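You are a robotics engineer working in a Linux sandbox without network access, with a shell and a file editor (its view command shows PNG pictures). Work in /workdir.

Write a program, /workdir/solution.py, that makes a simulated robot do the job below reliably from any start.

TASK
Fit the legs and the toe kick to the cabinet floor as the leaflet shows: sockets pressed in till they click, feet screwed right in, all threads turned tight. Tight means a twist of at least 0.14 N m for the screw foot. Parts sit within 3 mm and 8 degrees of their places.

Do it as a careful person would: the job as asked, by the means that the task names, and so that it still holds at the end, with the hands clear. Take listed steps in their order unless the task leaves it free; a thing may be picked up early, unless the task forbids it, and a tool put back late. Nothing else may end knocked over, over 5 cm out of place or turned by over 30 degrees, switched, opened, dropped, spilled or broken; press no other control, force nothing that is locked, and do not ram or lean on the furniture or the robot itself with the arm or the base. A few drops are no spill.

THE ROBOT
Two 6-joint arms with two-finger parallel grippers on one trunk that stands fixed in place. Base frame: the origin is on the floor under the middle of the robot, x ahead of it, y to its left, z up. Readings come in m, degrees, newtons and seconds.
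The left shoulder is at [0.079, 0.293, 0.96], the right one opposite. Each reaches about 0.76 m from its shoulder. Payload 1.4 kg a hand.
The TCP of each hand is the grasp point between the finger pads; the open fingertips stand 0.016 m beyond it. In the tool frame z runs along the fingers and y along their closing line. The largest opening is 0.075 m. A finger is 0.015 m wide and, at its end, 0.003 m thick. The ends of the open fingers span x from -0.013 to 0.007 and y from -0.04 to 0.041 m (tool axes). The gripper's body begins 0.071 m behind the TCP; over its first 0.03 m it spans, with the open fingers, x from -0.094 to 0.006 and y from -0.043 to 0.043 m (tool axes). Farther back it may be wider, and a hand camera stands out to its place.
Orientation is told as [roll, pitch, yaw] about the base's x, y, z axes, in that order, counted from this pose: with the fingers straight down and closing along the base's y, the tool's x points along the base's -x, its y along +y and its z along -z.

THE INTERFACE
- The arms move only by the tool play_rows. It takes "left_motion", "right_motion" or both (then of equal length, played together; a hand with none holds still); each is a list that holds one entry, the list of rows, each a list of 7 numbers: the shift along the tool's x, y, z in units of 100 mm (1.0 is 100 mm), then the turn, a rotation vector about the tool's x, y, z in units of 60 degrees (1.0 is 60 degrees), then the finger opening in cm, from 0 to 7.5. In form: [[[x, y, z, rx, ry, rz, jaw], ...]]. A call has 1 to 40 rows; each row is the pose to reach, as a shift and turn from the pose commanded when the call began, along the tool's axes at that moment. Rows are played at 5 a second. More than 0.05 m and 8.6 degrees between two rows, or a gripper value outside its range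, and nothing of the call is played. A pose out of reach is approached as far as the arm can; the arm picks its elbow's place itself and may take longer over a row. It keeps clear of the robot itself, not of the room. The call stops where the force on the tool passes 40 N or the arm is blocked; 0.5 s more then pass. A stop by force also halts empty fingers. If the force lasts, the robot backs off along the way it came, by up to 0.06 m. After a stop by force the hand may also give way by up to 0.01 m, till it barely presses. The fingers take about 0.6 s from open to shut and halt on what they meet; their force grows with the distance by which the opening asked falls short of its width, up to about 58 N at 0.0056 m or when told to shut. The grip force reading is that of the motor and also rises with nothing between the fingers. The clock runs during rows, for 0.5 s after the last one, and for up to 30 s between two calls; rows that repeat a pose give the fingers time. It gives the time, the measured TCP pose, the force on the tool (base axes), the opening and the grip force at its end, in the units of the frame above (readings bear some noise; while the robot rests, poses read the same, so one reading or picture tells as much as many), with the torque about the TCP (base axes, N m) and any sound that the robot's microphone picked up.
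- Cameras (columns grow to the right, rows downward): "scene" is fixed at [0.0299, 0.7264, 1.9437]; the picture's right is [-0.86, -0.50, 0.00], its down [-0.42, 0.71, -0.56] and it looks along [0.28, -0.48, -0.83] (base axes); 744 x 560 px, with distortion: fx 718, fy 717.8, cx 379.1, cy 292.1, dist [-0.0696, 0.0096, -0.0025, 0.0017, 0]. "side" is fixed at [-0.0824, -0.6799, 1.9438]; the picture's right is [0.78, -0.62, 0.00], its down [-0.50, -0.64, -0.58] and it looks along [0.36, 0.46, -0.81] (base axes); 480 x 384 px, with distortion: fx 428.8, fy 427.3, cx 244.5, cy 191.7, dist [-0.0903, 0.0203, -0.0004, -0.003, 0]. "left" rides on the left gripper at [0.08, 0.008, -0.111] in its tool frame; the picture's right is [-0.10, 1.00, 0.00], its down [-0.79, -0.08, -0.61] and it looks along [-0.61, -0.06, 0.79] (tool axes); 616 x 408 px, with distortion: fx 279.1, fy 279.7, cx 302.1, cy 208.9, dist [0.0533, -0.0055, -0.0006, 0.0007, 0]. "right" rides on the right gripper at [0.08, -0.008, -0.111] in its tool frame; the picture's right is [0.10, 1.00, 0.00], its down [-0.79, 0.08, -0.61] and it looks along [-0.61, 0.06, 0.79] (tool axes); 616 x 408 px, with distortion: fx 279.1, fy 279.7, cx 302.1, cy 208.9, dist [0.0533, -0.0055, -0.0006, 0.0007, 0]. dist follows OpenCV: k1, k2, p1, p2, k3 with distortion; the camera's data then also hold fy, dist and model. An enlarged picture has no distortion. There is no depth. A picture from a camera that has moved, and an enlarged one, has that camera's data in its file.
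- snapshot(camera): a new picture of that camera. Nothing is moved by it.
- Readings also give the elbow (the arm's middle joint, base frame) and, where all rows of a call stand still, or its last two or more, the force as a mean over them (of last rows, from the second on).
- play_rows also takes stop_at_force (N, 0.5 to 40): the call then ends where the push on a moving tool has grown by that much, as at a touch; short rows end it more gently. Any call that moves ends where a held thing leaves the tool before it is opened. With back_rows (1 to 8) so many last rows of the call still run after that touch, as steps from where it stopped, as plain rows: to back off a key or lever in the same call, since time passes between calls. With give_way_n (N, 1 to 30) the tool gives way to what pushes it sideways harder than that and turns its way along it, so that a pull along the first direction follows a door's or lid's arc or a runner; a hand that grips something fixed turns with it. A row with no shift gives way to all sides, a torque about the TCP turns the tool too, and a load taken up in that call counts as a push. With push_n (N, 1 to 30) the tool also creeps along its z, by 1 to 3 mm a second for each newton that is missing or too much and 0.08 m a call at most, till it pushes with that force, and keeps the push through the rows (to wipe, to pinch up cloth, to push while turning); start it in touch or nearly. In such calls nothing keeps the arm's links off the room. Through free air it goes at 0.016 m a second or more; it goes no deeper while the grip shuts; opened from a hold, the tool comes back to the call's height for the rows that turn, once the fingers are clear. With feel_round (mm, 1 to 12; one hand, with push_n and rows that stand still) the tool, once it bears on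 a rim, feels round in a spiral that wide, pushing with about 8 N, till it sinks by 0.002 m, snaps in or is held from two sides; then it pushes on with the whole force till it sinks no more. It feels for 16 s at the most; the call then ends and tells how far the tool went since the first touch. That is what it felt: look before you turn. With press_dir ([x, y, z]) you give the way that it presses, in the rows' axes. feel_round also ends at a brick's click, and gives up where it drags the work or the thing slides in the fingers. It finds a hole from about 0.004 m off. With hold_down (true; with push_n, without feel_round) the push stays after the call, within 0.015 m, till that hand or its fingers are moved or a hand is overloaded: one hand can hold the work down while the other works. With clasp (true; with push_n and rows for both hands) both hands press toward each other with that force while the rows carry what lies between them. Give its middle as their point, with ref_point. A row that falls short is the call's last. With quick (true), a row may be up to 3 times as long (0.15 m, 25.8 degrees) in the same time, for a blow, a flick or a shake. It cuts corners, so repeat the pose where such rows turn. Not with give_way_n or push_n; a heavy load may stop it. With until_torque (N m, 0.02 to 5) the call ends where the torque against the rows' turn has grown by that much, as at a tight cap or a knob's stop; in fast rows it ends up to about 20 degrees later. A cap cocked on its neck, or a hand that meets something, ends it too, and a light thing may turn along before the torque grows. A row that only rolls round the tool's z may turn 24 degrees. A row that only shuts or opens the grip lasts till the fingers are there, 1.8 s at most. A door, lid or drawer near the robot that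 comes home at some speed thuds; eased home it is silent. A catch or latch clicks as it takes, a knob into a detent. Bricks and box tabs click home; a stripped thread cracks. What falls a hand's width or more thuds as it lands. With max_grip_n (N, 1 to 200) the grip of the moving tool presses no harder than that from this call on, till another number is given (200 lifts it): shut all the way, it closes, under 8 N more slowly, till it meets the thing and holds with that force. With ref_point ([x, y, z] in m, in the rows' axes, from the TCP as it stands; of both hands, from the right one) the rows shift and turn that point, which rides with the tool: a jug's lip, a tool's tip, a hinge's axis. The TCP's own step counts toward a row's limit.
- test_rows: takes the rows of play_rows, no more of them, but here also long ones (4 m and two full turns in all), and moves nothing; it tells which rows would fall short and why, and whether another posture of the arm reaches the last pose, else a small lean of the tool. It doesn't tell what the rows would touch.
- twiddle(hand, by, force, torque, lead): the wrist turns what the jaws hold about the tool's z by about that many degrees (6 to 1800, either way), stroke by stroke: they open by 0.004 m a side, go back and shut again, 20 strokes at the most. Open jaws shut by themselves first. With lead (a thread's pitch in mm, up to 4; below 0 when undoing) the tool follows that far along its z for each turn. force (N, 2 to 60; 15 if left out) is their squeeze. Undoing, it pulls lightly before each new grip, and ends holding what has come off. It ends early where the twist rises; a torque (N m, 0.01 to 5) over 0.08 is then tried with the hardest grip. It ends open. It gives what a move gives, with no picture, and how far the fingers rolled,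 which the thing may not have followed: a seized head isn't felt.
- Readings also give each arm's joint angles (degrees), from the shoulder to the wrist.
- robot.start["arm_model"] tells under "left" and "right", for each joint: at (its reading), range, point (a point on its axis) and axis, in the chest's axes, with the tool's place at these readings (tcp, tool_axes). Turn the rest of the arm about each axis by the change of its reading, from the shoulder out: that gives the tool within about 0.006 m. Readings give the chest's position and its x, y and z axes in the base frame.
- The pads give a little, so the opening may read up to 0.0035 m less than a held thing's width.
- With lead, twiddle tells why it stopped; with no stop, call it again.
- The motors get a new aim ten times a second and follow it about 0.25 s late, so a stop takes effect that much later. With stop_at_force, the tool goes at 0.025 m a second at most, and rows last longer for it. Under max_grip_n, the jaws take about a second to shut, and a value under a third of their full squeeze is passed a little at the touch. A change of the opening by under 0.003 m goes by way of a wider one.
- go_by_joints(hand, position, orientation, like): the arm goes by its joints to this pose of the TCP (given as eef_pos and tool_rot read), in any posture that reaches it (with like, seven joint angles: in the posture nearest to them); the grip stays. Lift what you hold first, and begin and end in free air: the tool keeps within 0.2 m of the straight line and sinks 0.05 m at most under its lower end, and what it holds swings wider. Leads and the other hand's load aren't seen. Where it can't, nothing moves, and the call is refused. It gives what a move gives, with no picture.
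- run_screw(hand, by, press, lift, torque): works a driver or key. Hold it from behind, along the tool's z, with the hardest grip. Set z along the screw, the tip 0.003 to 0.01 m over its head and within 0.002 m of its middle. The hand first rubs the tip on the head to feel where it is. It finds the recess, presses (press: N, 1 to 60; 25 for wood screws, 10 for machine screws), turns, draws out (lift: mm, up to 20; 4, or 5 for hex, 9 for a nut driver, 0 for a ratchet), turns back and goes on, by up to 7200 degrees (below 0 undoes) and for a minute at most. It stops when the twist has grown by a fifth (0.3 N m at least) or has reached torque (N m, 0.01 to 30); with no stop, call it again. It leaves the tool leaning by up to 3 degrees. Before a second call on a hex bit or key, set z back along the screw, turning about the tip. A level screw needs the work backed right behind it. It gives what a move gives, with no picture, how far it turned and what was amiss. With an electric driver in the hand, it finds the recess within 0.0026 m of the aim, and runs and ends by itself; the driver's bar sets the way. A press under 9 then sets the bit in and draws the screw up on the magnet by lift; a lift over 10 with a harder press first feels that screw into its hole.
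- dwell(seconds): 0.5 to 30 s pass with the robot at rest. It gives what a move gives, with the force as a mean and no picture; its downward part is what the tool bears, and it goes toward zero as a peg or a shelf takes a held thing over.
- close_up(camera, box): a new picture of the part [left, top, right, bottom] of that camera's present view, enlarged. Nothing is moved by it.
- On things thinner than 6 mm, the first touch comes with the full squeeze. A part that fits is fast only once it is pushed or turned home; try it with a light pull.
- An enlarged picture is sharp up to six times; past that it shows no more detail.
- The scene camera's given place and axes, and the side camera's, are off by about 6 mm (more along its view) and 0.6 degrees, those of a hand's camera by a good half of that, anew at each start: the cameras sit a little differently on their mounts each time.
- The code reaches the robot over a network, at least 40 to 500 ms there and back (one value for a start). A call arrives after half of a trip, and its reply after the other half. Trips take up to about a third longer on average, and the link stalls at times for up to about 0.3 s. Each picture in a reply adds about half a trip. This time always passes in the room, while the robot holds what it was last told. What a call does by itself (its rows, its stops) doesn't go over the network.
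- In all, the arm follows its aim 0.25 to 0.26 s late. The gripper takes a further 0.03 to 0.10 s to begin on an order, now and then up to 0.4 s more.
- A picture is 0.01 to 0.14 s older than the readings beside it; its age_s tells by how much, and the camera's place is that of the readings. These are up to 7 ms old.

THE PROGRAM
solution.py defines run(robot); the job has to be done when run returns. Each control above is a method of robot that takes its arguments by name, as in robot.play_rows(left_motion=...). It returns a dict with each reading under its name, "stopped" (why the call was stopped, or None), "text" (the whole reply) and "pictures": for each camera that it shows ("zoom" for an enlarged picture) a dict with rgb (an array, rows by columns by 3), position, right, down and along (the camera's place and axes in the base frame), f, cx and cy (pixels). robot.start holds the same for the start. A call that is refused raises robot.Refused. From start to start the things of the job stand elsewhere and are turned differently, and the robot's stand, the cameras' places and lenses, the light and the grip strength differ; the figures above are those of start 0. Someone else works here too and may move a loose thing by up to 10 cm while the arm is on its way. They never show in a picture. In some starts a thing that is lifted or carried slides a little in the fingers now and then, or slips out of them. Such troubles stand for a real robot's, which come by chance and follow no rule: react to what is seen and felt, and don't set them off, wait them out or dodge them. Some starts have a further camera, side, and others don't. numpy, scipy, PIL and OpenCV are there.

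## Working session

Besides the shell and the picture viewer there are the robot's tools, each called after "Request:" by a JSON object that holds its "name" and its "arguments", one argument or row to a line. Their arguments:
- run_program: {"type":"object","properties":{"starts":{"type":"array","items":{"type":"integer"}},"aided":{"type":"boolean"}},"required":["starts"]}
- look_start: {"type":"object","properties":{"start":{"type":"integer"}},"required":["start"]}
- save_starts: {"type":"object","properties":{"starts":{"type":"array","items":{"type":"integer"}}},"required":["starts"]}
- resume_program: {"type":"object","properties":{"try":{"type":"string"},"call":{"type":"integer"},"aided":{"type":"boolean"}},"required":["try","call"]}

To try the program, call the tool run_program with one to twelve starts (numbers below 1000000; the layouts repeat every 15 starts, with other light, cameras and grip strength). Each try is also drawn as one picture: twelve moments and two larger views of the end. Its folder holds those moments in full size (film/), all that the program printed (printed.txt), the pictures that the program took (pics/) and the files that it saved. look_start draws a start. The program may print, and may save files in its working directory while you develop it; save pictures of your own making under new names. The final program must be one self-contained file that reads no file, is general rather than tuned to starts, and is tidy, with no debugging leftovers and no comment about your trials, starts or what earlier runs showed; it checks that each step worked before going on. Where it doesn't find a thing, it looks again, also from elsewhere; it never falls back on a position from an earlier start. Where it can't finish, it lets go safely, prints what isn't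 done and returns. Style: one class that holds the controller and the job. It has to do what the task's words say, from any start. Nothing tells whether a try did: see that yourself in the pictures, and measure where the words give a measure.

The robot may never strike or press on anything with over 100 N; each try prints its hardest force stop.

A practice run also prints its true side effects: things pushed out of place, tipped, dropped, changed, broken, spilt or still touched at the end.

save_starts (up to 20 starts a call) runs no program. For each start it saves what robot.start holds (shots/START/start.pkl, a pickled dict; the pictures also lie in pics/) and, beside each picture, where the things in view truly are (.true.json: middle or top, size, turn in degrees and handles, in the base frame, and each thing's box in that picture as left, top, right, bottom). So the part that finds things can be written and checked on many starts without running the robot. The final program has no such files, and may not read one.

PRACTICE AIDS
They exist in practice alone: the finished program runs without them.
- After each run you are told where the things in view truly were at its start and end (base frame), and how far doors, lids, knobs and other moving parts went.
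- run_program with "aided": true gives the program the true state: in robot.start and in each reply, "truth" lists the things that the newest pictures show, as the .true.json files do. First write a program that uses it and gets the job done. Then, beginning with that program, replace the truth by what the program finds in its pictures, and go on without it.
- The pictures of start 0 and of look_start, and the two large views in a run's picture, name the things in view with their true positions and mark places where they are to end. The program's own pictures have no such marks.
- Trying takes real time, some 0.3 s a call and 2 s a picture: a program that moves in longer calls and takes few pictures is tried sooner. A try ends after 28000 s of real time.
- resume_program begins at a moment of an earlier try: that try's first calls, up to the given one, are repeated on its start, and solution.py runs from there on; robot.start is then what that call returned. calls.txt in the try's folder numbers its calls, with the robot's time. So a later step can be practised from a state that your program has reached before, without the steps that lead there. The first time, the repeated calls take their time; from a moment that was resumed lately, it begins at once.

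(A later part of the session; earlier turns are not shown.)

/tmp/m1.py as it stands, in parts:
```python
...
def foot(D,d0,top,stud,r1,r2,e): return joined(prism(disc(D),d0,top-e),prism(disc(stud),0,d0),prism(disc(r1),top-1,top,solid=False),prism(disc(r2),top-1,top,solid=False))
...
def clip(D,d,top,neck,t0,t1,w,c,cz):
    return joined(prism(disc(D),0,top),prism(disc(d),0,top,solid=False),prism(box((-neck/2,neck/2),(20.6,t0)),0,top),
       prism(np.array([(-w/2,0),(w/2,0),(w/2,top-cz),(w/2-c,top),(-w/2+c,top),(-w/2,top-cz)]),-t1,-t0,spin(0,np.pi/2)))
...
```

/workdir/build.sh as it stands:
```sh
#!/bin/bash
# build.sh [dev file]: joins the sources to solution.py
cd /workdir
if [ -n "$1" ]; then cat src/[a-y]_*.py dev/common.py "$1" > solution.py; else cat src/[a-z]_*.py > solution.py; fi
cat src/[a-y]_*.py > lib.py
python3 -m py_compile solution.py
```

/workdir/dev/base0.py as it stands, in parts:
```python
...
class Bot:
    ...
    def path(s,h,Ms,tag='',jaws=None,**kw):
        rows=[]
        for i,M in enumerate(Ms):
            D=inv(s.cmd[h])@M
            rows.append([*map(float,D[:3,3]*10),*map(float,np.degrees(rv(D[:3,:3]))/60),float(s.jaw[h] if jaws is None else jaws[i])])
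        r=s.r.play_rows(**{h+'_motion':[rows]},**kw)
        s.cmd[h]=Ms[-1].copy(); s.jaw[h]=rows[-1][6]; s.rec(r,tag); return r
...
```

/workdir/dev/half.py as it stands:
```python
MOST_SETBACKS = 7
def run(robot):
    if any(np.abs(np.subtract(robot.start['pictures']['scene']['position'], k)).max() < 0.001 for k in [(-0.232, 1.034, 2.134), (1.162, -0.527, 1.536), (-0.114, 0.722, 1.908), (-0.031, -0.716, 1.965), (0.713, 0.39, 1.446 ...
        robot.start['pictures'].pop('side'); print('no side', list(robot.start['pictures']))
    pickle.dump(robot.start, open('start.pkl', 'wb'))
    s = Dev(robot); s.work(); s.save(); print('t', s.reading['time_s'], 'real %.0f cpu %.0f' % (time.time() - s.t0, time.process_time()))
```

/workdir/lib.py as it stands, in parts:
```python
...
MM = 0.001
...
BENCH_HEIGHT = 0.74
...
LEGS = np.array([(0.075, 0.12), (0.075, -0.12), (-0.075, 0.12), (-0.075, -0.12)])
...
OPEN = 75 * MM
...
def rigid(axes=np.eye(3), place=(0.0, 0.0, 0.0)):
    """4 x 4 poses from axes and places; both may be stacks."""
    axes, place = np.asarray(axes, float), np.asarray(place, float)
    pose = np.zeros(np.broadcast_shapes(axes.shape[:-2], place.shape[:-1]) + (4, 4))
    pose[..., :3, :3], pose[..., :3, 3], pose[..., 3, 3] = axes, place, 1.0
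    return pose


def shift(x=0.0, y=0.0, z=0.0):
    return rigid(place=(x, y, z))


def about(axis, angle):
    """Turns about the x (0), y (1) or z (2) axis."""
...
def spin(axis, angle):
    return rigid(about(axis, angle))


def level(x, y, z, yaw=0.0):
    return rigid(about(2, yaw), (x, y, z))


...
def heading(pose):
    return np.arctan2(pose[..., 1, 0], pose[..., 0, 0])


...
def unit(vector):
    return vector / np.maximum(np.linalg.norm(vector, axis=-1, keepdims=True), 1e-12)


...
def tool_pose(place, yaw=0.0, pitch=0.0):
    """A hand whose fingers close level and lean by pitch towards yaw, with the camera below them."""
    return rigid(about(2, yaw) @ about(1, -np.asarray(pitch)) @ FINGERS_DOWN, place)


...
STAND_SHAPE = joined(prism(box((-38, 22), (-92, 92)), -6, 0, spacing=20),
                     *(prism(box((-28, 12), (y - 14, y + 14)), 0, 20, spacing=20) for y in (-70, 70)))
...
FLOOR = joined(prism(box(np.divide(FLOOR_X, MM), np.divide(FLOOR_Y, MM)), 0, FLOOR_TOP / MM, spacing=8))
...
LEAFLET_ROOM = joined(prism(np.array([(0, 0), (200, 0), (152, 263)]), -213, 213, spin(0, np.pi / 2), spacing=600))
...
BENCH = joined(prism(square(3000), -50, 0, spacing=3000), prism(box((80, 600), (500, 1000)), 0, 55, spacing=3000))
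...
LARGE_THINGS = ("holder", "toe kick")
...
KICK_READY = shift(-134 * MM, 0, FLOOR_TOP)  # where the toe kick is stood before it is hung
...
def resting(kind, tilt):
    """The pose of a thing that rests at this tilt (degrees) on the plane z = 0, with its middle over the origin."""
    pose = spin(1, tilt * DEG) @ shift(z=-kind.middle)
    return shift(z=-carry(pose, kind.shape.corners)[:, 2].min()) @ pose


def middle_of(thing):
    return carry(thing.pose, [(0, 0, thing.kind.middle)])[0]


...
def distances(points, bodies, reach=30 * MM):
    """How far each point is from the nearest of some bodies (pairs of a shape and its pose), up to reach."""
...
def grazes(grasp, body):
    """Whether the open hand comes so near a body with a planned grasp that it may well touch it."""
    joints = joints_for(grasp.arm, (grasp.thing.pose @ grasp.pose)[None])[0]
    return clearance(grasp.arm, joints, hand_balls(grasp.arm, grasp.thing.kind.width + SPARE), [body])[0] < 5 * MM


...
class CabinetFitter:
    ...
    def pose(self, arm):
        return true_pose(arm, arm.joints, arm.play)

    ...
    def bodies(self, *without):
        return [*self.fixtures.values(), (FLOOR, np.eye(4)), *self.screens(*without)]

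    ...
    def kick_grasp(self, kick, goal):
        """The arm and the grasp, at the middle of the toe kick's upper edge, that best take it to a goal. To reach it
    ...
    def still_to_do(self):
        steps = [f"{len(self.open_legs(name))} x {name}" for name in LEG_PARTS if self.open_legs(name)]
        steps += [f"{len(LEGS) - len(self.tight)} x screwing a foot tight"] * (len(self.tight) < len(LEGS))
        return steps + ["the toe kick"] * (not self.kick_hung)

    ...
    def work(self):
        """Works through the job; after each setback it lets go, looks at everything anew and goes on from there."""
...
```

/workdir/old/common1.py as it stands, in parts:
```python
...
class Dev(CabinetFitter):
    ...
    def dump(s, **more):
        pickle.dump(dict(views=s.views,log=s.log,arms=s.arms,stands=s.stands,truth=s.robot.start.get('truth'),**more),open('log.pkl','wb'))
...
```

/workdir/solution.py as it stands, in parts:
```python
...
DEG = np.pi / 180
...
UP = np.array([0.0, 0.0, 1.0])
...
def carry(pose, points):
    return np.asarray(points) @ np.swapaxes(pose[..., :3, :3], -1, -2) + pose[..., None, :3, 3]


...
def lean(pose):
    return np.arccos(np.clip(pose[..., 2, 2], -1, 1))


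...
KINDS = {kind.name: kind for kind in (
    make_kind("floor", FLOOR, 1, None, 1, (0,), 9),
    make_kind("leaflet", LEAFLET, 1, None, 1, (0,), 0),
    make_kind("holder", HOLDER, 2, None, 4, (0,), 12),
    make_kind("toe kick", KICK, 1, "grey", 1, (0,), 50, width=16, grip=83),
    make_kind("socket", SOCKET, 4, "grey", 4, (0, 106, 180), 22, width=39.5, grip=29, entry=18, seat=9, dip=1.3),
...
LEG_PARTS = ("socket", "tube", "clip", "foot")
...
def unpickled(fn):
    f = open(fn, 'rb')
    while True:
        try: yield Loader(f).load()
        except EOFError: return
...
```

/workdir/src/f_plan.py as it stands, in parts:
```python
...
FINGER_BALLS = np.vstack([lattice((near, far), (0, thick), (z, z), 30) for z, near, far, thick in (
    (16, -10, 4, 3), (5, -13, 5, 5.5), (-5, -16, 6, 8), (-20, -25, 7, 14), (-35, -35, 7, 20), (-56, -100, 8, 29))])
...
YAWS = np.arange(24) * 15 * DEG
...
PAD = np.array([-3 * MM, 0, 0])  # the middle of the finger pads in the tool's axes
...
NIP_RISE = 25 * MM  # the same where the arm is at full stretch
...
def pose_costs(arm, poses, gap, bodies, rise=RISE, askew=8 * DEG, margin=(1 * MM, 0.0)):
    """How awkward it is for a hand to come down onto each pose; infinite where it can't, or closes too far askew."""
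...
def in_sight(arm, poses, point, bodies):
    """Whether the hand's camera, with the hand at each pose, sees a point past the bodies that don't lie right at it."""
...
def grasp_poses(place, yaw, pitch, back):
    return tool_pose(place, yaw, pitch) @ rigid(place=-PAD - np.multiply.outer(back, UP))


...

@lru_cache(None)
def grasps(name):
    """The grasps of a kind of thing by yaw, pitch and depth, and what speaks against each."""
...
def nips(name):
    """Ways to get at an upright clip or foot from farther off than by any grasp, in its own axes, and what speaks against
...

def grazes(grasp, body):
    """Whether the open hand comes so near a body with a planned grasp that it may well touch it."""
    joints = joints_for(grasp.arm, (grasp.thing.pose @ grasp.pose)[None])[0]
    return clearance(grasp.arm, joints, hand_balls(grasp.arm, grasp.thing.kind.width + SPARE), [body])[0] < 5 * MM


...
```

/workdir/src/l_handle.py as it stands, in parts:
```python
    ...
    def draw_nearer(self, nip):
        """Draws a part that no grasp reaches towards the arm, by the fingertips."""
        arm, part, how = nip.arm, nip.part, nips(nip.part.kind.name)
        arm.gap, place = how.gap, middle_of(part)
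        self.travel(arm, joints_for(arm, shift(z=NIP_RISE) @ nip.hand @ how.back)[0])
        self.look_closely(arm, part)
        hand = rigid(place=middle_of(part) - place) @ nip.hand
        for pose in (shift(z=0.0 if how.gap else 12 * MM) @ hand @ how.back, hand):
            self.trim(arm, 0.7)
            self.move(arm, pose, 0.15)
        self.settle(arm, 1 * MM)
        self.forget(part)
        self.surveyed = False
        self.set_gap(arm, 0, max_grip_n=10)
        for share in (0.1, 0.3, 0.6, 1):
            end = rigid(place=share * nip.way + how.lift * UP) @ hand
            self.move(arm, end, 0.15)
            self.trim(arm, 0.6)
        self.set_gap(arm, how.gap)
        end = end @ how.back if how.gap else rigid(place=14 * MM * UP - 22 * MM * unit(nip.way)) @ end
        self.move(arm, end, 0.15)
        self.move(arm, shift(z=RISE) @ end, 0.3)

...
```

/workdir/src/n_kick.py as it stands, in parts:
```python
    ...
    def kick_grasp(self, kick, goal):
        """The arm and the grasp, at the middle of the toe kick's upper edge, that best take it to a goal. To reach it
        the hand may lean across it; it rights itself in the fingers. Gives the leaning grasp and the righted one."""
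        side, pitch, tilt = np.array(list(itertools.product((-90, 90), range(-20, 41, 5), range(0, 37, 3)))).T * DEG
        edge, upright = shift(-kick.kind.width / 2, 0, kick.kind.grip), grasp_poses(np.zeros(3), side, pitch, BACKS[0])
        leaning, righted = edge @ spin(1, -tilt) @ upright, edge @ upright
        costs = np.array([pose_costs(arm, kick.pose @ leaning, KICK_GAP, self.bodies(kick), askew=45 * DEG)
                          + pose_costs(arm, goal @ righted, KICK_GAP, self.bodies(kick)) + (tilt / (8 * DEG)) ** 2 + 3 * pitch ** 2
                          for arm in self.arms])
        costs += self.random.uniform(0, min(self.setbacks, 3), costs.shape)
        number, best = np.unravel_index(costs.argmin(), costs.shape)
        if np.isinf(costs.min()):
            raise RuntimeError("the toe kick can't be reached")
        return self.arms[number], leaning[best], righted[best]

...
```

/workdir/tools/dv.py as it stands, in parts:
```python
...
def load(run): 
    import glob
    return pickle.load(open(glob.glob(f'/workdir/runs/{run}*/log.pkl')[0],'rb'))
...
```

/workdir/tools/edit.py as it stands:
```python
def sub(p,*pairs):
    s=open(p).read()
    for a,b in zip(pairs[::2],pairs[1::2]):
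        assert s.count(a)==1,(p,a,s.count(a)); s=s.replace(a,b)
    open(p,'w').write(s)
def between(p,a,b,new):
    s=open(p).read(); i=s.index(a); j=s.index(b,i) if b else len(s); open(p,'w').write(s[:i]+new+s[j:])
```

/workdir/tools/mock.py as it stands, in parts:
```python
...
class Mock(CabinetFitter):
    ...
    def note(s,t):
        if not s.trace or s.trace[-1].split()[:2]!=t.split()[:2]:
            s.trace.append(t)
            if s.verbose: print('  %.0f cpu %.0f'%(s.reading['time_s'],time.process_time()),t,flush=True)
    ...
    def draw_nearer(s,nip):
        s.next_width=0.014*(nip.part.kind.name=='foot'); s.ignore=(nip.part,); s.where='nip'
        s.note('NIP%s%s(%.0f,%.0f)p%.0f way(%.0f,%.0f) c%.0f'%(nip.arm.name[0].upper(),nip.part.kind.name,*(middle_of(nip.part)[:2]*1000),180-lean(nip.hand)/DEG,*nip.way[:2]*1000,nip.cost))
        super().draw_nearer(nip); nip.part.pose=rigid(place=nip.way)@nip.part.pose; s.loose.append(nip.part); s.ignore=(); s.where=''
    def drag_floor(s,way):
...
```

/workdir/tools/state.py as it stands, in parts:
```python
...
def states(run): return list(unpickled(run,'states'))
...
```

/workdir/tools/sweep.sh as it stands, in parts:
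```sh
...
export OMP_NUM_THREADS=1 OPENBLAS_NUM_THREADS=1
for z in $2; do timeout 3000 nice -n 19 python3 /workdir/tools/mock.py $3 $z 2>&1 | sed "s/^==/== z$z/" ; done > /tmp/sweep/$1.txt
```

```bash
cd /workdir; export OMP_NUM_THREADS=1 OPENBLAS_NUM_THREADS=1; cat > tools/refound.py <<'E'
import sys,glob; sys.path.insert(0,'/workdir')
from solution import *
done={}
for r in sorted(glob.glob('/workdir/runs/02[1235]_*'))[::-1]:
    n=int(r.split('start')[1])%15
    if n in done: continue
    try: st=[s for k,s in unpickled(r+'/states.pkl') if s['loose']][0]
    except Exception as e: continue
    if len(st['loose'])==17:
        done[n]=r
        pickle.dump(dict(things=[(t.kind.name,t.pose) for t in st['loose']],arms=[SimpleNamespace(stand=a.stand,errors=a.errors) for a in st['arms']],leaflet=st['fixtures']['leaflet'][1]),open(f'/workdir/tools/found{n}.pkl','wb'))
for n in sorted(done):
    F=pickle.load(open(f'/workdir/tools/found{n}.pkl','rb'))
    sh=[carry(a.stand,[(0.079,y,0.96)])[0] for a,y in zip(F['arms'],(.293,-.293))]
    s=''
    for name in LEG_PARTS:
        s+=' '+name[0].upper()+':'
        for k,P in F['things']:
            if k==name:
                m=carry(P,[KINDS[k].middle*UP])[0]; d=min(np.linalg.norm((m-x)[:2]) for x in sh)
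                s+=' %d,%d/%d%s'%(m[0]*1000,m[1]*1000,d*1000,'*'*int(lean(P)>0.5))
    print(n,'J4 %.1f %.1f'%tuple(a.errors[3]/DEG for a in F['arms']),s)
E
python3 tools/refound.py
```

```text
0 J4 3.0 -4.1  S: -112,242/266 -120,-341/258 -129,453/274 -118,-236/251 T: 202,258/573 -113,332/255 -30,453/363 54,166/449* C: 119,-438/517 326,-349/700 F: -14,-428/389 181,-248/550 -125,-446/303 -25,-244/344
1 J4 2.5 1.5  S: -120,-238/185 -129,-333/197 -112,252/214 -120,339/186 T: 175,292/485 134,233/454 -16,444/307 -70,436/254 C: 218,-366/537 303,-435/638 F: 206,-268/511 -8,-233/296 33,-435/389 -49,-434/318
2 J4 2.3 4.6  S: -111,254/256 -160,-272/180 9,470/331 -117,-354/263 T: 284,284/613 253,206/604 -144,327/189 131,468/451 C: 211,-284/535 -95,-439/340 F: -71,-266/257 185,-391/543 72,-354/425 42,-438/441
3 J4 3.6 -3.6  S: -142,269/183 -93,-227/235 -97,-308/226 -8,431/339 T: 118,440/462 265,161/605 298,207/629* 175,270/499* C: 187,-278/510 212,-381/544 F: -152,-432/227 1,-245/325 90,-237/415 69,-436/421
4 J4 -0.8 1.0  S: -135,-248/278 -141,236/301 -142,336/273 -92,-444/389 T: 218,233/646 30,213/469 -57,430/363 -51,486/383 C: 257,-221/670 22,-444/489 F: 189,-303/608 126,-457/588 -146,-331/288 -92,-326/337*
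5 J4 -0.6 -0.1  S: -112,245/239 -141,-357/226 -115,378/205 -156,-251/168 T: 177,239/513 242,266/571 -105,466/237 -25,469/313 C: 135,-316/467 271,-338/604 F: -153,-440/277 -27,-251/295 62,-252/385 -20,-444/375
6 J4 1.4 0.5  S: -130,401/232 -134,-349/173 -137,-434/194 -129,251/174 T: 69,252/372 -58,497/350 265,194/571 153,460/504* C: 153,-230/473 279,-382/588 F: 175,-335/483 261,-220/581 259,-23/624 88,-454/411
7 J4 -2.5 1.5  S: -124,344/482 -123,238/380 -108,-381/290 -114,-279/200 T: 157,314/592 269,-37/518 36,453/640 218,430/719 C: 252,-424/578 352,-273/612 F: 247,-180/491 154,-236/411 -17,-267/265 149,-319/436*
8 J4 -0.4 0.3  S: -128,251/258 -133,-378/252 -133,-272/268 -136,343/277 T: 217,260/604 -27,453/426 -144,432/320 36,437/474 C: 261,-103/698 254,-287/645 F: -13,-437/379 -12,-330/374 123,-431/514 149,-309/538*
9 J4 1.6 -2.6  S: -101,240/303 -133,-348/274 -163,-222/213 -39,460/352 T: -122,333/257 -2,260/390 118,426/500 -170,397/209 C: -58,-435/383 275,-173/653 F: 185,-307/568 -78,-246/298 44,-447/477 318,-418/721
10 J4 -1.9 -0.9  S: -115,256/167 -119,405/192 -112,-233/172 -120,-361/169 T: 203,223/486 118,436/420 142,218/427 3,440/316 C: 269,-176/556 172,-274/448 F: 318,-297/593 192,-421/485 35,-442/345 -152,-446/198
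11 J4 1.1 1.6  S: -105,398/221 -124,243/205 -123,-236/198 -129,-325/200 T: -106,317/207 48,458/386 184,266/501 258,232/579 C: 271,-85/617 208,-442/558 F: -184,-443/224 -68,-462/320 188,-300/509 322,-351/648
12 J4 3.4 0.9  S: -112,-228/316 -133,-341/337 -116,378/311 -107,288/342 T: 238,331/669 187,248/635 80,454/507 -105,468/324 C: 155,-322/599 146,-422/623 F: 64,-233/492 241,-394/701 -80,-436/434 -26,-239/403
13 J4 2.6 0.1  S: -110,-362/220 -151,254/169 -109,-257/204 -31,460/317 T: 155,241/471 263,320/574 116,410/438 25,161/368* C: 247,-50/604 242,-217/559 F: 256,-323/572 -85,-452/289 -9,-454/353 256,47/625
14 J4 -2.1 0.3  S: -147,241/244 -116,319/266 -125,-327/257 -161,-418/258 T: 268,282/651 -21,457/390 -128,471/301 59,465/469 C: 239,-317/618 193,-432/591 F: 285,-423/678 -76,-442/343 238,-192/622 13,-446/426
```

```bash
cd /workdir; export OMP_NUM_THREADS=1 OPENBLAS_NUM_THREADS=1; cat > tools/synth.py <<'E'
"""Planner-only runs on made-up layouts. synth.py from to [lying share]"""
import sys,io,contextlib; sys.path.insert(0,'/workdir/tools')
from mock import *
FOUND_={n:pickle.load(open(f'/workdir/tools/found{n}.pkl','rb')) for n in range(15)}
def make(seed,lying=0.1):
    r=np.random.default_rng(seed); pool=[n for n in range(15) if n!=7]
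    a,d=r.choice(pool,2); A=FOUND_[a]
    sh=[carry(x.stand,[(0.079,y,0.96)])[0] for x,y in zip(A['arms'],(.293,-.293))]
    things=[SimpleNamespace(kind=KINDS[k],pose=P.copy()) for k,P in FOUND_[d]['things'] if k in LARGE_THINGS]
    leaf=FOUND_[d]['leaflet']; bodies=[(FLOOR,np.eye(4)),(LEAFLET_ROOM,leaf)]+[(t.kind.shape,t.pose) for t in things]
    kick=[t for t in things if t.kind.name=='toe kick'][0]; bodies.append((STAND_SHAPE,kick.pose))
    placed=[]
    for name,count in (('socket',4),('tube',4),('clip',2),('foot',4)):
        for i in range(count):
            kind=KINDS[name]; tilt=(90 if name=='tube' else 60)*(name in('tube','foot') and r.random()<lying)
            for k in range(2000):
                if name=='socket': p=(r.uniform(-.165,-.095),r.uniform(.22,.42)*(1 if i%2 else -1))
                elif name=='tube': p=(r.uniform(-.17,.3),r.uniform(.2,.49))
                elif r.random()<0.06: p=(r.uniform(.245,.275),r.uniform(-.11,.05))
                else: p=(r.uniform(-.18 if name=='foot' else -.05,.325),-r.uniform(.17,.46))
                P=level(*p,0,r.uniform(0,2*np.pi))@resting(kind,tilt); m=carry(P,[kind.middle*UP])[0]
                dist=min(np.linalg.norm((m-x)[:2]) for x in sh)
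                pts=carry(P,kind.shape.edges[::3,:3]); pts[:,2]=8*MM
                if 0.17<dist<0.72 and distances(pts,bodies).min()>12*MM and all(np.linalg.norm((m-q)[:2])>0.075+0.03*bool(tilt or t) for q,t in placed): break
            placed.append((m,tilt)); things.append(SimpleNamespace(kind=kind,pose=P))
    return a,things,leaf,np.clip(r.normal(0.5,2.2,2),-4.2,5),sh
class Synth(Mock):
    def __init__(s,seed,lying,verbose=False):
        s.a,s.things0,s.leaflet,s.zeros,s.sh=make(seed,lying); super().__init__(s.a,verbose=verbose)
    def find_floor(s):
        for arm,old,z in zip(s.arms,FOUND_[s.a]['arms'],s.zeros): arm.stand=old.stand; arm.errors[3]=z*DEG
        s.stands={k:s.arms[0].stand@shift(z=BENCH_HEIGHT)@v for k,v in s.stands.items()}; s.framed=True
    def calibrate(s,arm): arm.sightings=[0]*7
    def find_leaflet(s): s.fixtures['leaflet']=(LEAFLET_ROOM,s.leaflet)
    def look_over(s,place): return None
    def forget(s,thing):
        if sys._getframe(1).f_code.co_name=='make_way':
            m=middle_of(thing); s.stuck.append('%s%s(%.0f,%.0f)/%.0f'%(thing.kind.name,'*'*int(lean(thing.pose)>0.5),*m[:2]*1000,1000*min(np.linalg.norm((m-x)[:2]) for x in s.sh)))
        super().forget(thing)
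if __name__=='__main__':
    lib.MOST_SETBACKS=2; lying=float(sys.argv[2]) if len(sys.argv)>2 else 0.1
    seeds=eval(sys.argv[1]); seeds=[seeds] if isinstance(seeds,int) else list(seeds)
    for n in seeds:
        m=Synth(n,lying,len(seeds)==1); m.stuck=[]; out=io.StringIO()
        try:
            with contextlib.redirect_stdout(out if len(seeds)>1 else sys.stdout): m.work()
        except Exception: traceback.print_exc()
        t=' '.join(m.trace); o=out.getvalue()
        print(n,'OK ' if not m.still_to_do() else 'BAD','stand',m.a,m.zeros.round(1),'nips',t.count('NIP'),'down',t.count('down('),'drag',t.count('DRAG'),[x for x in m.trace if x[:4] in('HIT ','SELF','LIMI','LOAD')][:4],m.stuck,[l for l in o.split('\n') if 'Setback' in l][:1],flush=True)
E
(timeout 570 python3 tools/synth.py "range(0,18)" > /tmp/s_a.txt 2>&1 &) ; timeout 570 python3 tools/synth.py "range(18,36)" > /tmp/s_b.txt 2>&1; cat /tmp/s_a.txt /tmp/s_b.txt
```

```text
0 BAD stand 12 [4.1 2.5] nips 0 down 2 drag 0 [] ['clip(267,-107)/694'] ['Setback: no clip can be brought to its place.']
1 OK  stand 6 [-1.4  0.7] nips 0 down 1 drag 0 [] [] []
2 BAD stand 12 [ 1.3 -2.9] nips 2 down 4 drag 0 [] ['foot*(249,-76)/680'] ['Setback: no foot can be brought to its place.']
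3 BAD stand 12 [ 1.2 -0.5] nips 0 down 0 drag 0 [] ['tube*(229,480)/658'] ['Setback: no tube can be brought to its place.']
4 OK  stand 11 [-1.  -0.1] nips 0 down 0 drag 0 [] [] []
5 OK  stand 10 [2.  3.1] nips 0 down 0 drag 0 [] [] []
6 BAD stand 6 [-1.2 -2.4] nips 0 down 1 drag 0 [] ['foot*(242,-197)/568'] ['Setback: no foot can be brought to its place.']
7 BAD stand 14 [ 0.1 -1.6] nips 0 down 0 drag 0 [] ['tube*(285,262)/669'] ['Setback: no tube can be brought to its place.']
8 BAD stand 11 [1.3 0.9] nips 0 down 1 drag 0 [] ['foot*(247,-107)/588'] ['Setback: no foot can be brought to its place.']
9 OK  stand 5 [1.  2.3] nips 0 down 1 drag 0 [] [] []
10 OK  stand 11 [ 0.5 -3.2] nips 0 down 1 drag 0 [] [] []
11 OK  stand 1 [ 1.9 -1.6] nips 0 down 1 drag 0 [] [] []
12 OK  stand 9 [0.3 2.5] nips 0 down 2 drag 0 [] [] []
13 OK  stand 13 [1.8 1.3] nips 0 down 0 drag 0 [] [] []
14 OK  stand 2 [-1.   0.5] nips 0 down 1 drag 0 [] [] []
15 OK  stand 14 [2.1 2.1] nips 0 down 4 drag 0 [] [] []
16 OK  stand 8 [-1.4 -1.7] nips 1 down 4 drag 0 [] [] []
17 OK  stand 11 [-1.1  4. ] nips 0 down 0 drag 0 [] [] []
18 OK  stand 13 [-2.4 -1.5] nips 0 down 0 drag 0 [] [] []
19 BAD stand 9 [0.3 1.8] nips 1 down 0 drag 0 [] ['foot*(298,-302)/679'] ['Setback: no foot can be brought to its place.']
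20 OK  stand 13 [2.  2.6] nips 0 down 0 drag 0 [] [] []
21 BAD stand 4 [ 0.5 -0.7] nips 0 down 0 drag 0 [] ['tube*(112,465)/537'] ['Setback: no tube can be brought to its place.']
22 OK  stand 11 [ 2.4 -1.8] nips 0 down 0 drag 0 [] [] []
23 BAD stand 0 [-3.7  1.9] nips 0 down 0 drag 0 [] ['tube*(228,473)/616'] ['Setback: no tube can be brought to its place.']
24 OK  stand 5 [-1.5  1.7] nips 0 down 0 drag 0 [] [] []
25 BAD stand 8 [-2.6 -4.2] nips 0 down 0 drag 0 [] ['tube*(234,286)/623'] ['Setback: no tube can be brought to its place.']
26 OK  stand 13 [-2.2 -2.4] nips 1 down 2 drag 0 [] [] []
27 BAD stand 0 [1.5 0.3] nips 0 down 0 drag 0 [] ['tube*(203,443)/584'] ['Setback: no tube can be brought to its place.']
28 OK  stand 10 [3.1 0.2] nips 0 down 1 drag 0 [] [] []
29 OK  stand 14 [-2.7  1.5] nips 0 down 6 drag 0 [] [] []
30 OK  stand 1 [0.1 3.6] nips 0 down 0 drag 0 [] [] []
31 OK  stand 8 [-0.5 -0.8] nips 3 down 4 drag 0 [] [] []
32 OK  stand 13 [0.4 0.9] nips 0 down 2 drag 0 [] [] []
33 OK  stand 13 [-0.6 -0.1] nips 0 down 0 drag 0 [] [] []
34 OK  stand 0 [1.4 0.3] nips 0 down 1 drag 0 [] [] []
35 OK  stand 1 [ 2.5 -0.7] nips 0 down 3 drag 0 [] [] []
```

```bash
cd /workdir
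sed -n 1,135p src/a_geometry.py; grep -n "def resting" -A14 src/*.py | cut -d- -f3-; grep -n "def middle_of" -A4 src/*.py | cut -d- -f3-;  grep -n "def distances" -A16 src/*.py | cut -d- -f3-; grep -n "def ground_height" -A12 src/*.py | cut -d- -f3-
```

```text
"""Fits the legs and the toe kick to the cabinet floor.

Everything is worked out in the floor's frame: the origin lies on the bench under the middle of the hole
pattern, x points to the floor's back, y to its left and z up. Lengths are in metres, angles in radians.
"""
import itertools
from functools import lru_cache
from types import SimpleNamespace

import cv2
import numpy as np
from scipy import ndimage
from scipy.optimize import least_squares
from scipy.spatial import ConvexHull
from scipy.spatial.distance import cdist
from scipy.spatial.transform import Rotation

MM = 0.001
DEG = np.pi / 180
HANDS = ("left", "right")
BENCH_HEIGHT = 0.74
FLOOR_TOP = 18 * MM
FLOOR_X = (-0.1552, 0.1248)
FLOOR_Y = (-0.18, 0.18)
LEGS = np.array([(0.075, 0.12), (0.075, -0.12), (-0.075, 0.12), (-0.075, -0.12)])
FRONT_LEGS = (2, 3)
PEGS = np.array([(x, y) for x in (-19 * MM, 19 * MM) for y in (-19 * MM, 19 * MM)])
HOLES = np.array([(*(leg + peg), FLOOR_TOP) for leg in LEGS for peg in PEGS])
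UP = np.array([0.0, 0.0, 1.0])
FINGERS_DOWN = np.diag([-1.0, 1.0, -1.0])
OPEN = 75 * MM
STIFFNESS = np.array([80.0, 80.0, 80.0, 10.0, 10.0, 10.0])  # N m per radian that a joint trails its aim


# ---------------------------------------------------------------------------------------------- rigid poses

def rigid(axes=np.eye(3), place=(0.0, 0.0, 0.0)):
    """4 x 4 poses from axes and places; both may be stacks."""
    axes, place = np.asarray(axes, float), np.asarray(place, float)
    pose = np.zeros(np.broadcast_shapes(axes.shape[:-2], place.shape[:-1]) + (4, 4))
    pose[..., :3, :3], pose[..., :3, 3], pose[..., 3, 3] = axes, place, 1.0
    return pose


def shift(x=0.0, y=0.0, z=0.0):
    return rigid(place=(x, y, z))


def about(axis, angle):
    """Turns about the x (0), y (1) or z (2) axis."""
    angle = np.asarray(angle, float)
    axes = np.zeros(angle.shape + (3, 3))
    i, j = (axis + 1) % 3, (axis + 2) % 3
    axes[..., axis, axis] = 1.0
    axes[..., i, i] = axes[..., j, j] = np.cos(angle)
    axes[..., j, i] = np.sin(angle)
    axes[..., i, j] = -np.sin(angle)
    return axes


def spin(axis, angle):
    return rigid(about(axis, angle))


def level(x, y, z, yaw=0.0):
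    return rigid(about(2, yaw), (x, y, z))


def inverse(pose):
    axes = np.swapaxes(pose[..., :3, :3], -1, -2)
    return rigid(axes, -(axes @ pose[..., :3, 3:])[..., 0])


def carry(pose, points):
    return np.asarray(points) @ np.swapaxes(pose[..., :3, :3], -1, -2) + pose[..., None, :3, 3]


def from_twist(twist):
    """The pose with this shift and rotation vector."""
    twist = np.asarray(twist, float)
    return rigid(Rotation.from_rotvec(twist[..., 3:]).as_matrix(), twist[..., :3])


def to_twist(pose):
    return np.concatenate([pose[..., :3, 3], Rotation.from_matrix(pose[..., :3, :3]).as_rotvec()], -1)


def blend(start, end, share):
    """Poses at these shares of the straight way between two poses."""
    return start @ from_twist(np.multiply.outer(share, to_twist(inverse(start) @ end)))


def heading(pose):
    return np.arctan2(pose[..., 1, 0], pose[..., 0, 0])


def lean(pose):
    return np.arccos(np.clip(pose[..., 2, 2], -1, 1))


def wrap(angle, period=2 * np.pi):
    return (angle + period / 2) % period - period / 2


def unit(vector):
    return vector / np.maximum(np.linalg.norm(vector, axis=-1, keepdims=True), 1e-12)


def apart(a, b):
    """Distance between the origins of two poses."""
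    return np.linalg.norm(a[..., :3, 3] - b[..., :3, 3], axis=-1)


def tool_pose(place, yaw=0.0, pitch=0.0):
    """A hand whose fingers close level and lean by pitch towards yaw, with the camera below them."""
    return rigid(about(2, yaw) @ about(1, -np.asarray(pitch)) @ FINGERS_DOWN, place)


# ----------------------------------------------------------------------------------------------- kinematics
# Joints: swivel, shoulder, elbow, wrist pitch, wrist bend, roll.

def arm_links(model, chest):
    """Link lengths and joint limits out of the robot's own description of an arm."""
    point, axis = np.array(model["point"]) + chest, np.array(model["axis"])
    at, limits = np.radians(model["at"]), np.radians(model["range"])
    outward = np.cross(axis[1], UP)
    upper, fore = point[3] - point[1], point[4] - point[3]
    wrist = point[5] - axis[5] * (axis[5] @ (point[5] - point[4]))
    swivel = np.abs(limits[0]).min()
    return SimpleNamespace(
        base=np.array([*point[0, :2], point[1, 2]]), shoulder=outward @ (point[1] - point[0]),
        upper=np.linalg.norm(upper), fore=np.linalg.norm(fore), wrist=np.linalg.norm(wrist - point[4]),
        crank=np.arctan2(outward @ fore, fore[2]) - at[1] - at[3],
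        tcp=np.array(model["tool_axes"]) @ (np.array(model["tcp"]) + chest - wrist),
        limits=np.array([(-swivel, swivel), limits[1], limits[3], limits[4], limits[5] - np.pi / 2, limits[6]]))
src/e_search.py:11:def resting(kind, tilt):
    """The pose of a thing that rests at this tilt (degrees) on the plane z = 0, with its middle over the origin."""
    pose = spin(1, tilt * DEG) @ shift(z=-kind.middle)
    return shift(z=-carry(pose, kind.shape.corners)[:, 2].min()) @ pose


def middle_of(thing):
    return carry(thing.pose, [(0, 0, thing.kind.middle)])[0]


def ground_height(places, grounds):
    """Height of the bench, or of the floor or holder that lies at these places."""
    heights = np.zeros(len(places))
    for shape, pose in grounds:
        local, low, high = carry(inverse(pose), places)[:, :2], shape.corners.min(0), shape.corners.max(0)

src/e_search.py:43:def resting_spread(pose, sideways, height, turn, roll, tilt=0.4 * DEG):
    """How far a resting thing may be from a guess, as the root of a covariance in its own axes."""
    root = np.zeros((6, 6))
    root[:3, :3] = pose[:3, :3].T * (sideways, sideways, height)
    if abs(pose[2, 2]) > 0.95:
        root[3:, 3:] = np.diag([tilt, tilt, max(turn, roll)])
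    else:
        root[3:, 3:] = np.c_[pose[2, :3] * turn, unit(np.cross(pose[2, :3], UP)) * 3 * DEG, UP * max(roll, DEG)]
    return root


def held_spread(load, scale):
    """How far a thing in the hand may be from a guess: it slides and pivots between the pads, and a tube may be turned."""
    hand = inverse(load.grip)
    axes = hand[:3, :3]
src/e_search.py:17:def middle_of(thing):
    return carry(thing.pose, [(0, 0, thing.kind.middle)])[0]


def ground_height(places, grounds):
src/e_search.py:173:def distances(points, bodies, reach=30 * MM):
    """How far each point is from the nearest of some bodies (pairs of a shape and its pose), up to reach."""
    flat = points.reshape(-1, 3)
    nearest = np.full(len(flat), reach)
    if len(flat):
        low, high = flat.min(0), flat.max(0)
        for shape, pose in bodies:
            corners = carry(pose, shape.corners)
            start, end = corners.min(0) - reach, corners.max(0) + reach
            if (start > high).any() or (end < low).any():
                continue
            near = np.nonzero(flat[:, 2] < end[2])[0]
            near = near[((flat[near] > start) & (flat[near] < end)).all(1)]
            local = carry(inverse(pose), flat[near])
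            for solid in shape.solids:
                nearest[near] = np.minimum(nearest[near], (local @ solid.planes[:, :3].T + solid.planes[:, 3]).max(1, initial=-1))
    return nearest.reshape(points.shape[:-1])
src/e_search.py:21:def ground_height(places, grounds):
    """Height of the bench, or of the floor or holder that lies at these places."""
    heights = np.zeros(len(places))
    for shape, pose in grounds:
        local, low, high = carry(inverse(pose), places)[:, :2], shape.corners.min(0), shape.corners.max(0)
        heights[((local > low[:2]) & (local < high[:2])).all(1)] = high[2]
    return heights


def come_to_rest(kind, pose, grounds, eye):
    """Where a part that seems from an eye to lie at a pose would lie, if the edge of the floor or a holder is under it."""
    middle, across = carry(pose, [kind.middle * UP])[0], np.cross(pose[:3, 2], UP)
    if np.linalg.norm(across) < 0.3 or not np.ptp(ground_height(carry(pose, kind.shape.corners), grounds)):
```

```bash
cd /workdir; export OMP_NUM_THREADS=1 OPENBLAS_NUM_THREADS=1; python3 - <<'E'
import sys; sys.path.insert(0,'tools')
from edit import sub
s=open('src/f_plan.py').read()
a=s.index('@lru_cache(None)\ndef nips(name):'); b=s.index('def grazes(')
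s=s[:a]+'''def hooks(clip):
    """Ways for the shut fingertips to hook into the ring of a clip, and what speaks against each."""
    yaw, roll, pitch, inset = np.array(list(itertools.product(YAWS, np.arange(-2, 3) * 45 * DEG, np.arange(25, 66, 5) * DEG,
                                                              np.array([-4, 2, 8]) * MM))).T
    room = (17.7 * MM + inset) * np.tan(np.where(roll == 0, 85, 76) * DEG - pitch)
    hands = tool_pose(np.zeros(3), yaw, pitch) @ spin(2, roll)
    tips = carry(hands, np.vstack([FINGER_BALLS[:4, :3], FINGER_BALLS[:4, :3] * (1, -1, 1)]))
    hands[:, :2, 3] = inset[:, None] * np.c_[np.cos(yaw), np.sin(yaw)] - tips.mean(1)[:, :2]
    hands[:, 2, 3] = 18 * MM - np.clip(room - 2 * MM, 4 * MM, 8 * MM) - tips[..., 2].min(1)
    costs = np.where(room > 5 * MM, (np.maximum(12 * MM - room, 0) / (2 * MM)) ** 2 + (inset / (4 * MM)) ** 2, np.inf)
    return SimpleNamespace(hands=clip.pose @ hands, costs=costs, turns=np.eye(4)[None], gap=0.0, back=np.eye(4), lift=0.0)


def edge_pinches(foot):
    """The same for the rolled hand to pinch the edge of an upright foot's head."""
    yaw, roll, pitch = np.array(list(itertools.product(YAWS / DEG, (-90, 90), (70, 75)))).T * DEG
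    hands = foot.pose @ tool_pose((0, 0, 34 * MM), yaw, pitch) @ spin(2, roll) @ rigid(place=-PAD - 33 * MM * UP)
    return SimpleNamespace(hands=hands, costs=6.0 * (pitch < 72 * DEG), turns=np.eye(4)[None], gap=34 * MM,
                           back=shift(z=-22 * MM), lift=5 * MM)


def skew_pinches(part):
    """The same for the wide open hand to take a fallen part askew; the part turns into line as the fingers shut."""
    heights = (32, 55, 79) if part.kind.name == "tube" else (part.kind.grip / MM,)
    side, skew, pitch, height = np.array(list(itertools.product((0, 180), range(-50, 51, 10), range(15, 61, 5), heights))).T
    places = carry(part.pose, np.outer(height * MM, UP))
    hands = grasp_poses(places, np.arctan2(*part.pose[1::-1, 2]) + (side + skew) * DEG, pitch * DEG, 8 * MM)
    fingers = np.vstack([(FINGER_BALLS[:, :3] + (0, OPEN / 2, 0)) * (1, sign, 1) for sign in (1, -1)])
    room = distances(carry(hands, fingers), [(part.kind.shape, part.pose)]).min(1)
    costs = np.where(room > 3 * MM, (skew / 15) ** 2 + (np.maximum(8 * MM - room, 0) / (2 * MM)) ** 2, np.inf)
    turns = rigid(place=places) @ spin(2, skew * DEG) @ rigid(place=-places)
    return SimpleNamespace(hands=hands, costs=costs, turns=turns, gap=OPEN, back=np.eye(4), lift=0.0)


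def best_nip(arms, part, bodies):
    """The best way to get at a part from farther off than by any grasp and to draw it towards an arm along a free lane."""
    if lean(part.pose) < 10 * DEG and part.kind.name in ("clip", "foot"):
        how = hooks(part) if part.kind.name == "clip" else edge_pinches(part)
    elif 30 * DEG < lean(part.pose) < 150 * DEG and part.kind.name in ("tube", "foot"):
        how = skew_pinches(part)
    else:
        return None
    choices, obstacles = [], [body for body in bodies if body[0] is not BENCH]
    for arm in arms:
        costs = how.costs + pose_costs(arm, how.hands, how.gap, bodies, 0, np.pi / 2)
        over = shift(z=NIP_RISE) @ how.hands @ how.back
        costs += pose_costs(arm, over, how.gap, bodies, 0, np.pi / 2) / 2
        costs[~in_sight(arm, over, middle_of(part), bodies)] = np.inf
        best = np.argsort(costs)[:min(np.isfinite(costs).sum(), 12)]
        inward = unit((carry(arm.stand, [arm.links.base])[0] - part.pose[:3, 3]) * (1, 1, 0))
        held = shift(z=5 * MM) @ how.turns[best % len(how.turns)] @ part.pose
        for turn, length in itertools.product(np.arange(-45, 46, 15) * DEG, (35 * MM, 50 * MM, 70 * MM)) if len(best) else ():
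            lane = rigid(place=np.outer((0.5, 1), about(2, turn) @ inward * length))
            free = distances(carry(lane[:, None] @ held, part.kind.shape.edges[:, :3]), obstacles).min((0, 2))
            if free.max() > 4 * MM:
                total = sum(pose_costs(arm, step @ how.hands[best] @ how.back, how.gap, bodies, NIP_RISE, np.pi / 2) for step in lane) / 2
                total += costs[best] + np.where(free > 4 * MM, (100 * MM - length * np.cos(turn) - free) / (3 * MM), np.inf)
                choices.append(SimpleNamespace(cost=total.min(), arm=arm, part=part, how=how, hand=how.hands[best[total.argmin()]],
                                               way=lane[1, :3, 3]))
    return min((choice for choice in choices if np.isfinite(choice.cost)), key=lambda choice: choice.cost, default=None)


'''+s[b:]
open('src/f_plan.py','w').write(s)
sub('src/l_handle.py','arm, part, how = nip.arm, nip.part, nips(nip.part.kind.name)','arm, part, how = nip.arm, nip.part, nip.how')
sub('tools/mock.py','''super().draw_nearer(nip); nip.part.pose=rigid(place=nip.way)@nip.part.pose;''','''i=np.abs(nip.how.hands-nip.hand).sum((1,2)).argmin(); T=nip.how.turns[i%len(nip.how.turns)]; s.note('skew%.0f'%(heading(T)/DEG)) if len(nip.how.turns)>1 else 0
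        super().draw_nearer(nip); nip.part.pose=rigid(place=nip.way)@T@nip.part.pose;''',
"s.next_width=0.014*(nip.part.kind.name=='foot');","s.next_width=nip.part.kind.width if nip.how.gap>0.07 else 0.014*(nip.part.kind.name=='foot');")
sub('tools/synth.py',"'nips',t.count('NIP'),","'nips',t.count('NIP'),[x for x in m.trace if x[:4]=='skew'],")
E
./build.sh dev/half.py
(timeout 570 python3 tools/synth.py "0,2,3,6,7,8" > /tmp/s_a.txt 2>&1 &) ; timeout 570 python3 tools/synth.py "19,21,23,25,27,16" > /tmp/s_b.txt 2>&1; sleep 15; cat /tmp/s_a.txt /tmp/s_b.txt
```

```text
0 BAD stand 12 [4.1 2.5] nips 0 [] down 2 drag 0 [] ['clip(267,-107)/694'] ['Setback: no clip can be brought to its place.']
2 BAD stand 12 [ 1.3 -2.9] nips 2 [] down 4 drag 0 [] ['foot*(249,-76)/680'] ['Setback: no foot can be brought to its place.']
3 BAD stand 12 [ 1.2 -0.5] nips 0 [] down 0 drag 0 [] ['tube*(229,480)/658'] ['Setback: no tube can be brought to its place.']
6 OK  stand 6 [-1.2 -2.4] nips 1 ['skew50'] down 2 drag 0 [] [] []
7 BAD stand 14 [ 0.1 -1.6] nips 0 [] down 0 drag 0 [] ['tube*(285,262)/669'] ['Setback: no tube can be brought to its place.']
8 OK  stand 11 [1.3 0.9] nips 1 ['skew30'] down 2 drag 0 ['HIT nip -4'] [] []
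19 OK  stand 9 [0.3 1.8] nips 2 ['skew-10'] down 1 drag 0 [] [] []
21 BAD stand 4 [ 0.5 -0.7] nips 3 ['skew-40'] down 2 drag 0 [] ['clip(244,-23)/688'] ['Setback: no clip can be brought to its place.']
23 OK  stand 0 [-3.7  1.9] nips 1 ['skew-10'] down 1 drag 0 [] [] []
25 BAD stand 8 [-2.6 -4.2] nips 1 ['skew-30'] down 1 drag 0 [] [] ["Setback: the toe kick can't be reached."]
27 OK  stand 0 [1.5 0.3] nips 1 ['skew20'] down 4 drag 0 [] [] ['Setback: there is no clear way for the right arm.']
16 OK  stand 8 [-1.4 -1.7] nips 1 [] down 4 drag 0 [] [] []
```

```bash
cd /workdir; export OMP_NUM_THREADS=1 OPENBLAS_NUM_THREADS=1; cat > /tmp/k1.py <<'E'
import sys; sys.path.insert(0,'/workdir/tools')
from synth import *
for n in range(15):
    m=Mock(n); m.find_floor(); m.fixtures['leaflet']=(LEAFLET_ROOM,FOUND_[n]['leaflet']); m.loose=[t for t in m.things0 if t.kind.large]
    kick=m.things('toe kick')[0]; m.fixtures['stand']=(STAND_SHAPE,kick.pose)
    for leg in range(4):
        m.fitted['tube',leg]=SimpleNamespace(kind=KINDS['tube'],pose=level(*LEGS[leg],.0245)); m.fitted['foot',leg]=SimpleNamespace(kind=KINDS['foot'],pose=level(*LEGS[leg],.096))
    sh=[carry(x.stand,[(0.079,y,0.96)])[0] for x,y in zip(m.arms,(.293,-.293))]
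    o=[]
    for z in (-4.5,-3,-1.5,0,2):
        for a in m.arms: a.errors[3]=z*DEG; a.sightings=[0]*7
        try: arm,l,r=m.kick_grasp(kick,KICK_READY); o.append('%s%.0f'%(arm.name[0],180-lean(kick.pose@l)/DEG))
        except RuntimeError: o.append('--')
    print(n,(kick.pose[:2,3]*1000).round(),'leaflet',(FOUND_[n]['leaflet'][:2,3]*1000).round(),[round(np.linalg.norm((kick.pose[:3,3]-x)[:2])*1000) for x in sh],o)
E
python3 /tmp/k1.py; python3 tools/synth.py 25 | tail -5;  python3 - <<'E'
import sys; sys.path.insert(0,'/workdir/tools')
from synth import *
for seed in (25,0,21,2):
    a,things,leaf,z,sh=make(seed); k=[t for t in things if t.kind.name=='toe kick'][0]; print(seed,(k.pose[:2,3]*1000).round(),[round(np.linalg.norm((k.pose[:3,3]-x)[:2])*1000) for x in sh],(leaf[:2,3]*1000).round(),np.round(sh,2))
E
```

```text
0 [195.   1.] leaflet [273. -70.] [647, 624] ['r49', 'r47', 'r46', 'r38', 'r38']
1 [229.   2.] leaflet [305. -16.] [635, 588] ['r40', 'r39', 'r38', 'r34', 'r34']
2 [217. -15.] leaflet [297. -16.] [681, 555] ['r33', 'r32', 'r28', 'r27', 'r27']
3 [185.  -0.] leaflet [293. -89.] [592, 581] ['r39', 'r38', 'r33', 'r32', 'r32']
4 [185.  -0.] leaflet [314.  -1.] [701, 639] ['r49', 'r47', 'r45', 'r43', 'r43']
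5 [214. -45.] leaflet [293. -12.] [673, 564] ['r29', 'r31', 'r29', 'r25', 'r25']
6 [185.  -0.] leaflet [314.  -1.] [547, 598] ['l32', 'l28', 'l23', 'l22', 'l22']
7 [182.   6.] leaflet [308. -15.] [884, 442] ['r0', 'r0', 'r0', 'r0', 'r0']
8 [187.  -2.] leaflet [297.  28.] [615, 678] ['l41', 'l38', 'l36', 'l34', 'l34']
9 [201. -38.] leaflet [311.  -1.] [706, 606] ['r38', 'r40', 'r38', 'r31', 'r31']
10 [190. -16.] leaflet [311.   0.] [562, 540] ['r27', 'r26', 'r26', 'r26', 'r19']
11 [184.   3.] leaflet [315.  -1.] [591, 571] ['r35', 'r34', 'r29', 'r25', 'r28']
12 [208. -73.] leaflet [297.  69.] [801, 640] ['r51', 'r42', 'r47', 'r45', 'r45']
13 [185.  -0.] leaflet [307.  21.] [586, 570] ['r38', 'r33', 'r32', 'r28', 'r28']
14 [201.  72.] leaflet [310.   0.] [629, 677] ['l43', 'l41', 'l42', 'l40', 'l40']
Setback: the toe kick can't be reached.
Setback: the toe kick can't be reached.
Setback: the toe kick can't be reached.
Not done: 2 x clip, 4 x foot, 4 x screwing a foot tight, the toe kick.
25 BAD stand 8 [-2.6 -4.2] nips 1 ['skew-30'] down 1 drag 0 [] [] []
25 [217. -15.] [647, 697] [297. -16.] [[-0.39  0.22  0.22]
 [-0.39 -0.36  0.22]]
0 [201. -38.] [774, 639] [311.  -1.] [[-0.43  0.42  0.22]
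 [-0.42 -0.17  0.22]]
21 [184.   3.] [699, 639] [315.  -1.] [[-0.41  0.36  0.22]
 [-0.41 -0.22  0.22]]
2 [185.  -0.] [739, 633] [293. -89.] [[-0.43  0.42  0.22]
 [-0.42 -0.17  0.22]]
```

```bash
cd /workdir; export OMP_NUM_THREADS=1 OPENBLAS_NUM_THREADS=1; python3 - <<'E'
import sys; sys.path.insert(0,'tools')
from edit import sub
sub('src/f_plan.py','np.arange(-45, 46, 15) * DEG, (35 * MM','np.arange(-75, 76, 15) * DEG, (35 * MM')
sub('src/n_kick.py','range(0, 37, 3)','range(0, 46, 3)')
E
./build.sh dev/half.py
(timeout 570 python3 tools/synth.py "0" > /tmp/s_a.txt 2>&1; timeout 570 python3 tools/synth.py "2" > /tmp/s_c.txt 2>&1 ) & timeout 570 python3 tools/synth.py "21" > /tmp/s_b.txt 2>&1;  timeout 570 python3 tools/synth.py "25" > /tmp/s_d.txt 2>&1; wait; for f in a b c d; do grep -vE "socket|leg[0-9]|screw" /tmp/s_$f.txt | sed -E 's/^ *[0-9]+ cpu [0-9]+ //' | paste -sd' ' | cut -c1-900; echo; done
```

```text
down(-150,240)t0 Ltube(-76,473)p35 Ltube(186,344)p40 Ltube(126,469)p45 Ltube(269,304)p60 down(-75,-0)t0 Rtube(-75,-0)p20 Rclip(6,-452)p15 Rtoe kick(201,-38)p36 NIPRclip(267,-107)p45 way(-29,-64) c31 NIPRclip(238,-171)p45 way(-60,-36) c10 Rclip(177,-207)p45 down(-150,390)t0 Lclip(-150,390)p5 Rfoot(-147,-414)p20 Rfoot(175,-444)p45 Rfoot(268,-236)p60 down(30,-285)t0 Rfoot(30,-285)p5 NIPRfoot(265,-318)p70 way(-63,31) c20 Rfoot(202,-287)p40 Rtoe kick(-134,-0)p0 The legs and the toe kick are fitted. 0 OK  stand 12 [4.1 2.5] nips 3 [] down 4 drag 0 [] [] []

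Ltube(-21,467)p25 Ltube(188,376)p35 Ltube(199,254)p40 NIPLtube(112,465)p25 way(-70,-1) c18 skew-40 Ltube(27,462)p25 down(-75,0)t0 Rtube(-75,0)p20 NIPRclip(235,-203)p50 way(-59,-37) c20 Rclip(176,-240)p40 down(30,-285)t0 Rclip(30,-285)p0 Rtoe kick(184,3)p41 NIPRclip(275,-41)p50 way(-25,25) c43 NIPRclip(250,-16)p55 way(1,-35) c38 NIPRclip(251,-51)p55 way(-18,-68) c34 NIPRclip(233,-119)p45 way(-54,-45) c7 Rclip(179,-163)p45 down(-150,315)t0 Lclip(-150,315)p0 Rfoot(89,-457)p25 Rfoot(162,-440)p40 Rfoot(283,-309)p60 down(30,-285)t0 Rfoot(30,-285)p5 NIPRfoot(277,-386)p75 way(-70,-3) c14 Rfoot(207,-390)p45 Ltoe kick(-134,0)p10 The legs and the toe kick are fitted. 21 OK  stand 4 [ 0.5 -0.7] nips 7 ['skew-40'] down 4 drag 0 [] [] []

Ltube(150,446)p35 Ltube(70,458)p20 Ltube(151,314)p45 Ltube(264,337)p60 down(-75,-0)t0 Rtube(-75,-0)p20 Rclip(172,-392)p50 down(30,270)t0 Lclip(30,270)p5 NIPRclip(210,-268)p45 way(-39,31) c15 Rclip(170,-238)p40 down(-75,0)t0 Rclip(-75,0)p0 Rfoot(-66,-370)p25 Rfoot(-76,-245)p40 NIPRfoot(258,-400)p75 way(-68,-15) c18 Rfoot(189,-415)p55 down(-150,-240)t60 Rfoot(-150,-240)p25 Setback: no foot can be brought to its place. Setback: no foot is to be seen. Setback: no foot is to be seen. 2 BAD stand 12 [ 1.3 -2.9] nips 2 [] down 4 drag 0 [] ['foot*(249,-76)/680'] []

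Ltube(-94,474)p20 Ltube(-15,460)p35 Ltube(147,422)p35 NIPLtube(234,286)p45 way(-67,-19) c18 skew-30 Ltube(176,259)p40 down(30,285)t90 Ltube(30,285)p50 Ltoe kick(217,-15)p43 Rclip(229,-240)p45 down(30,-285)t0 Rclip(30,-285)p0 Rfoot(156,-321)p30 down(0,-0)t0 NIPRclip(253,-320)p45 way(-70,-5) c6 Rclip(183,-326)p35 down(-90,-270)t0 Lclip(-90,-270)p30 Lfoot(0,-0)p15 Rfoot(129,-445)p30 Rfoot(-52,-455)p5 Rfoot(288,-454)p60 down(30,-285)t0 Rfoot(30,-285)p40 Ltoe kick(-134,-0)p0 The legs and the toe kick are fitted. 25 OK  stand 8 [-2.6 -4.2] nips 2 ['skew-30'] down 5 drag 0 [] [] []
```

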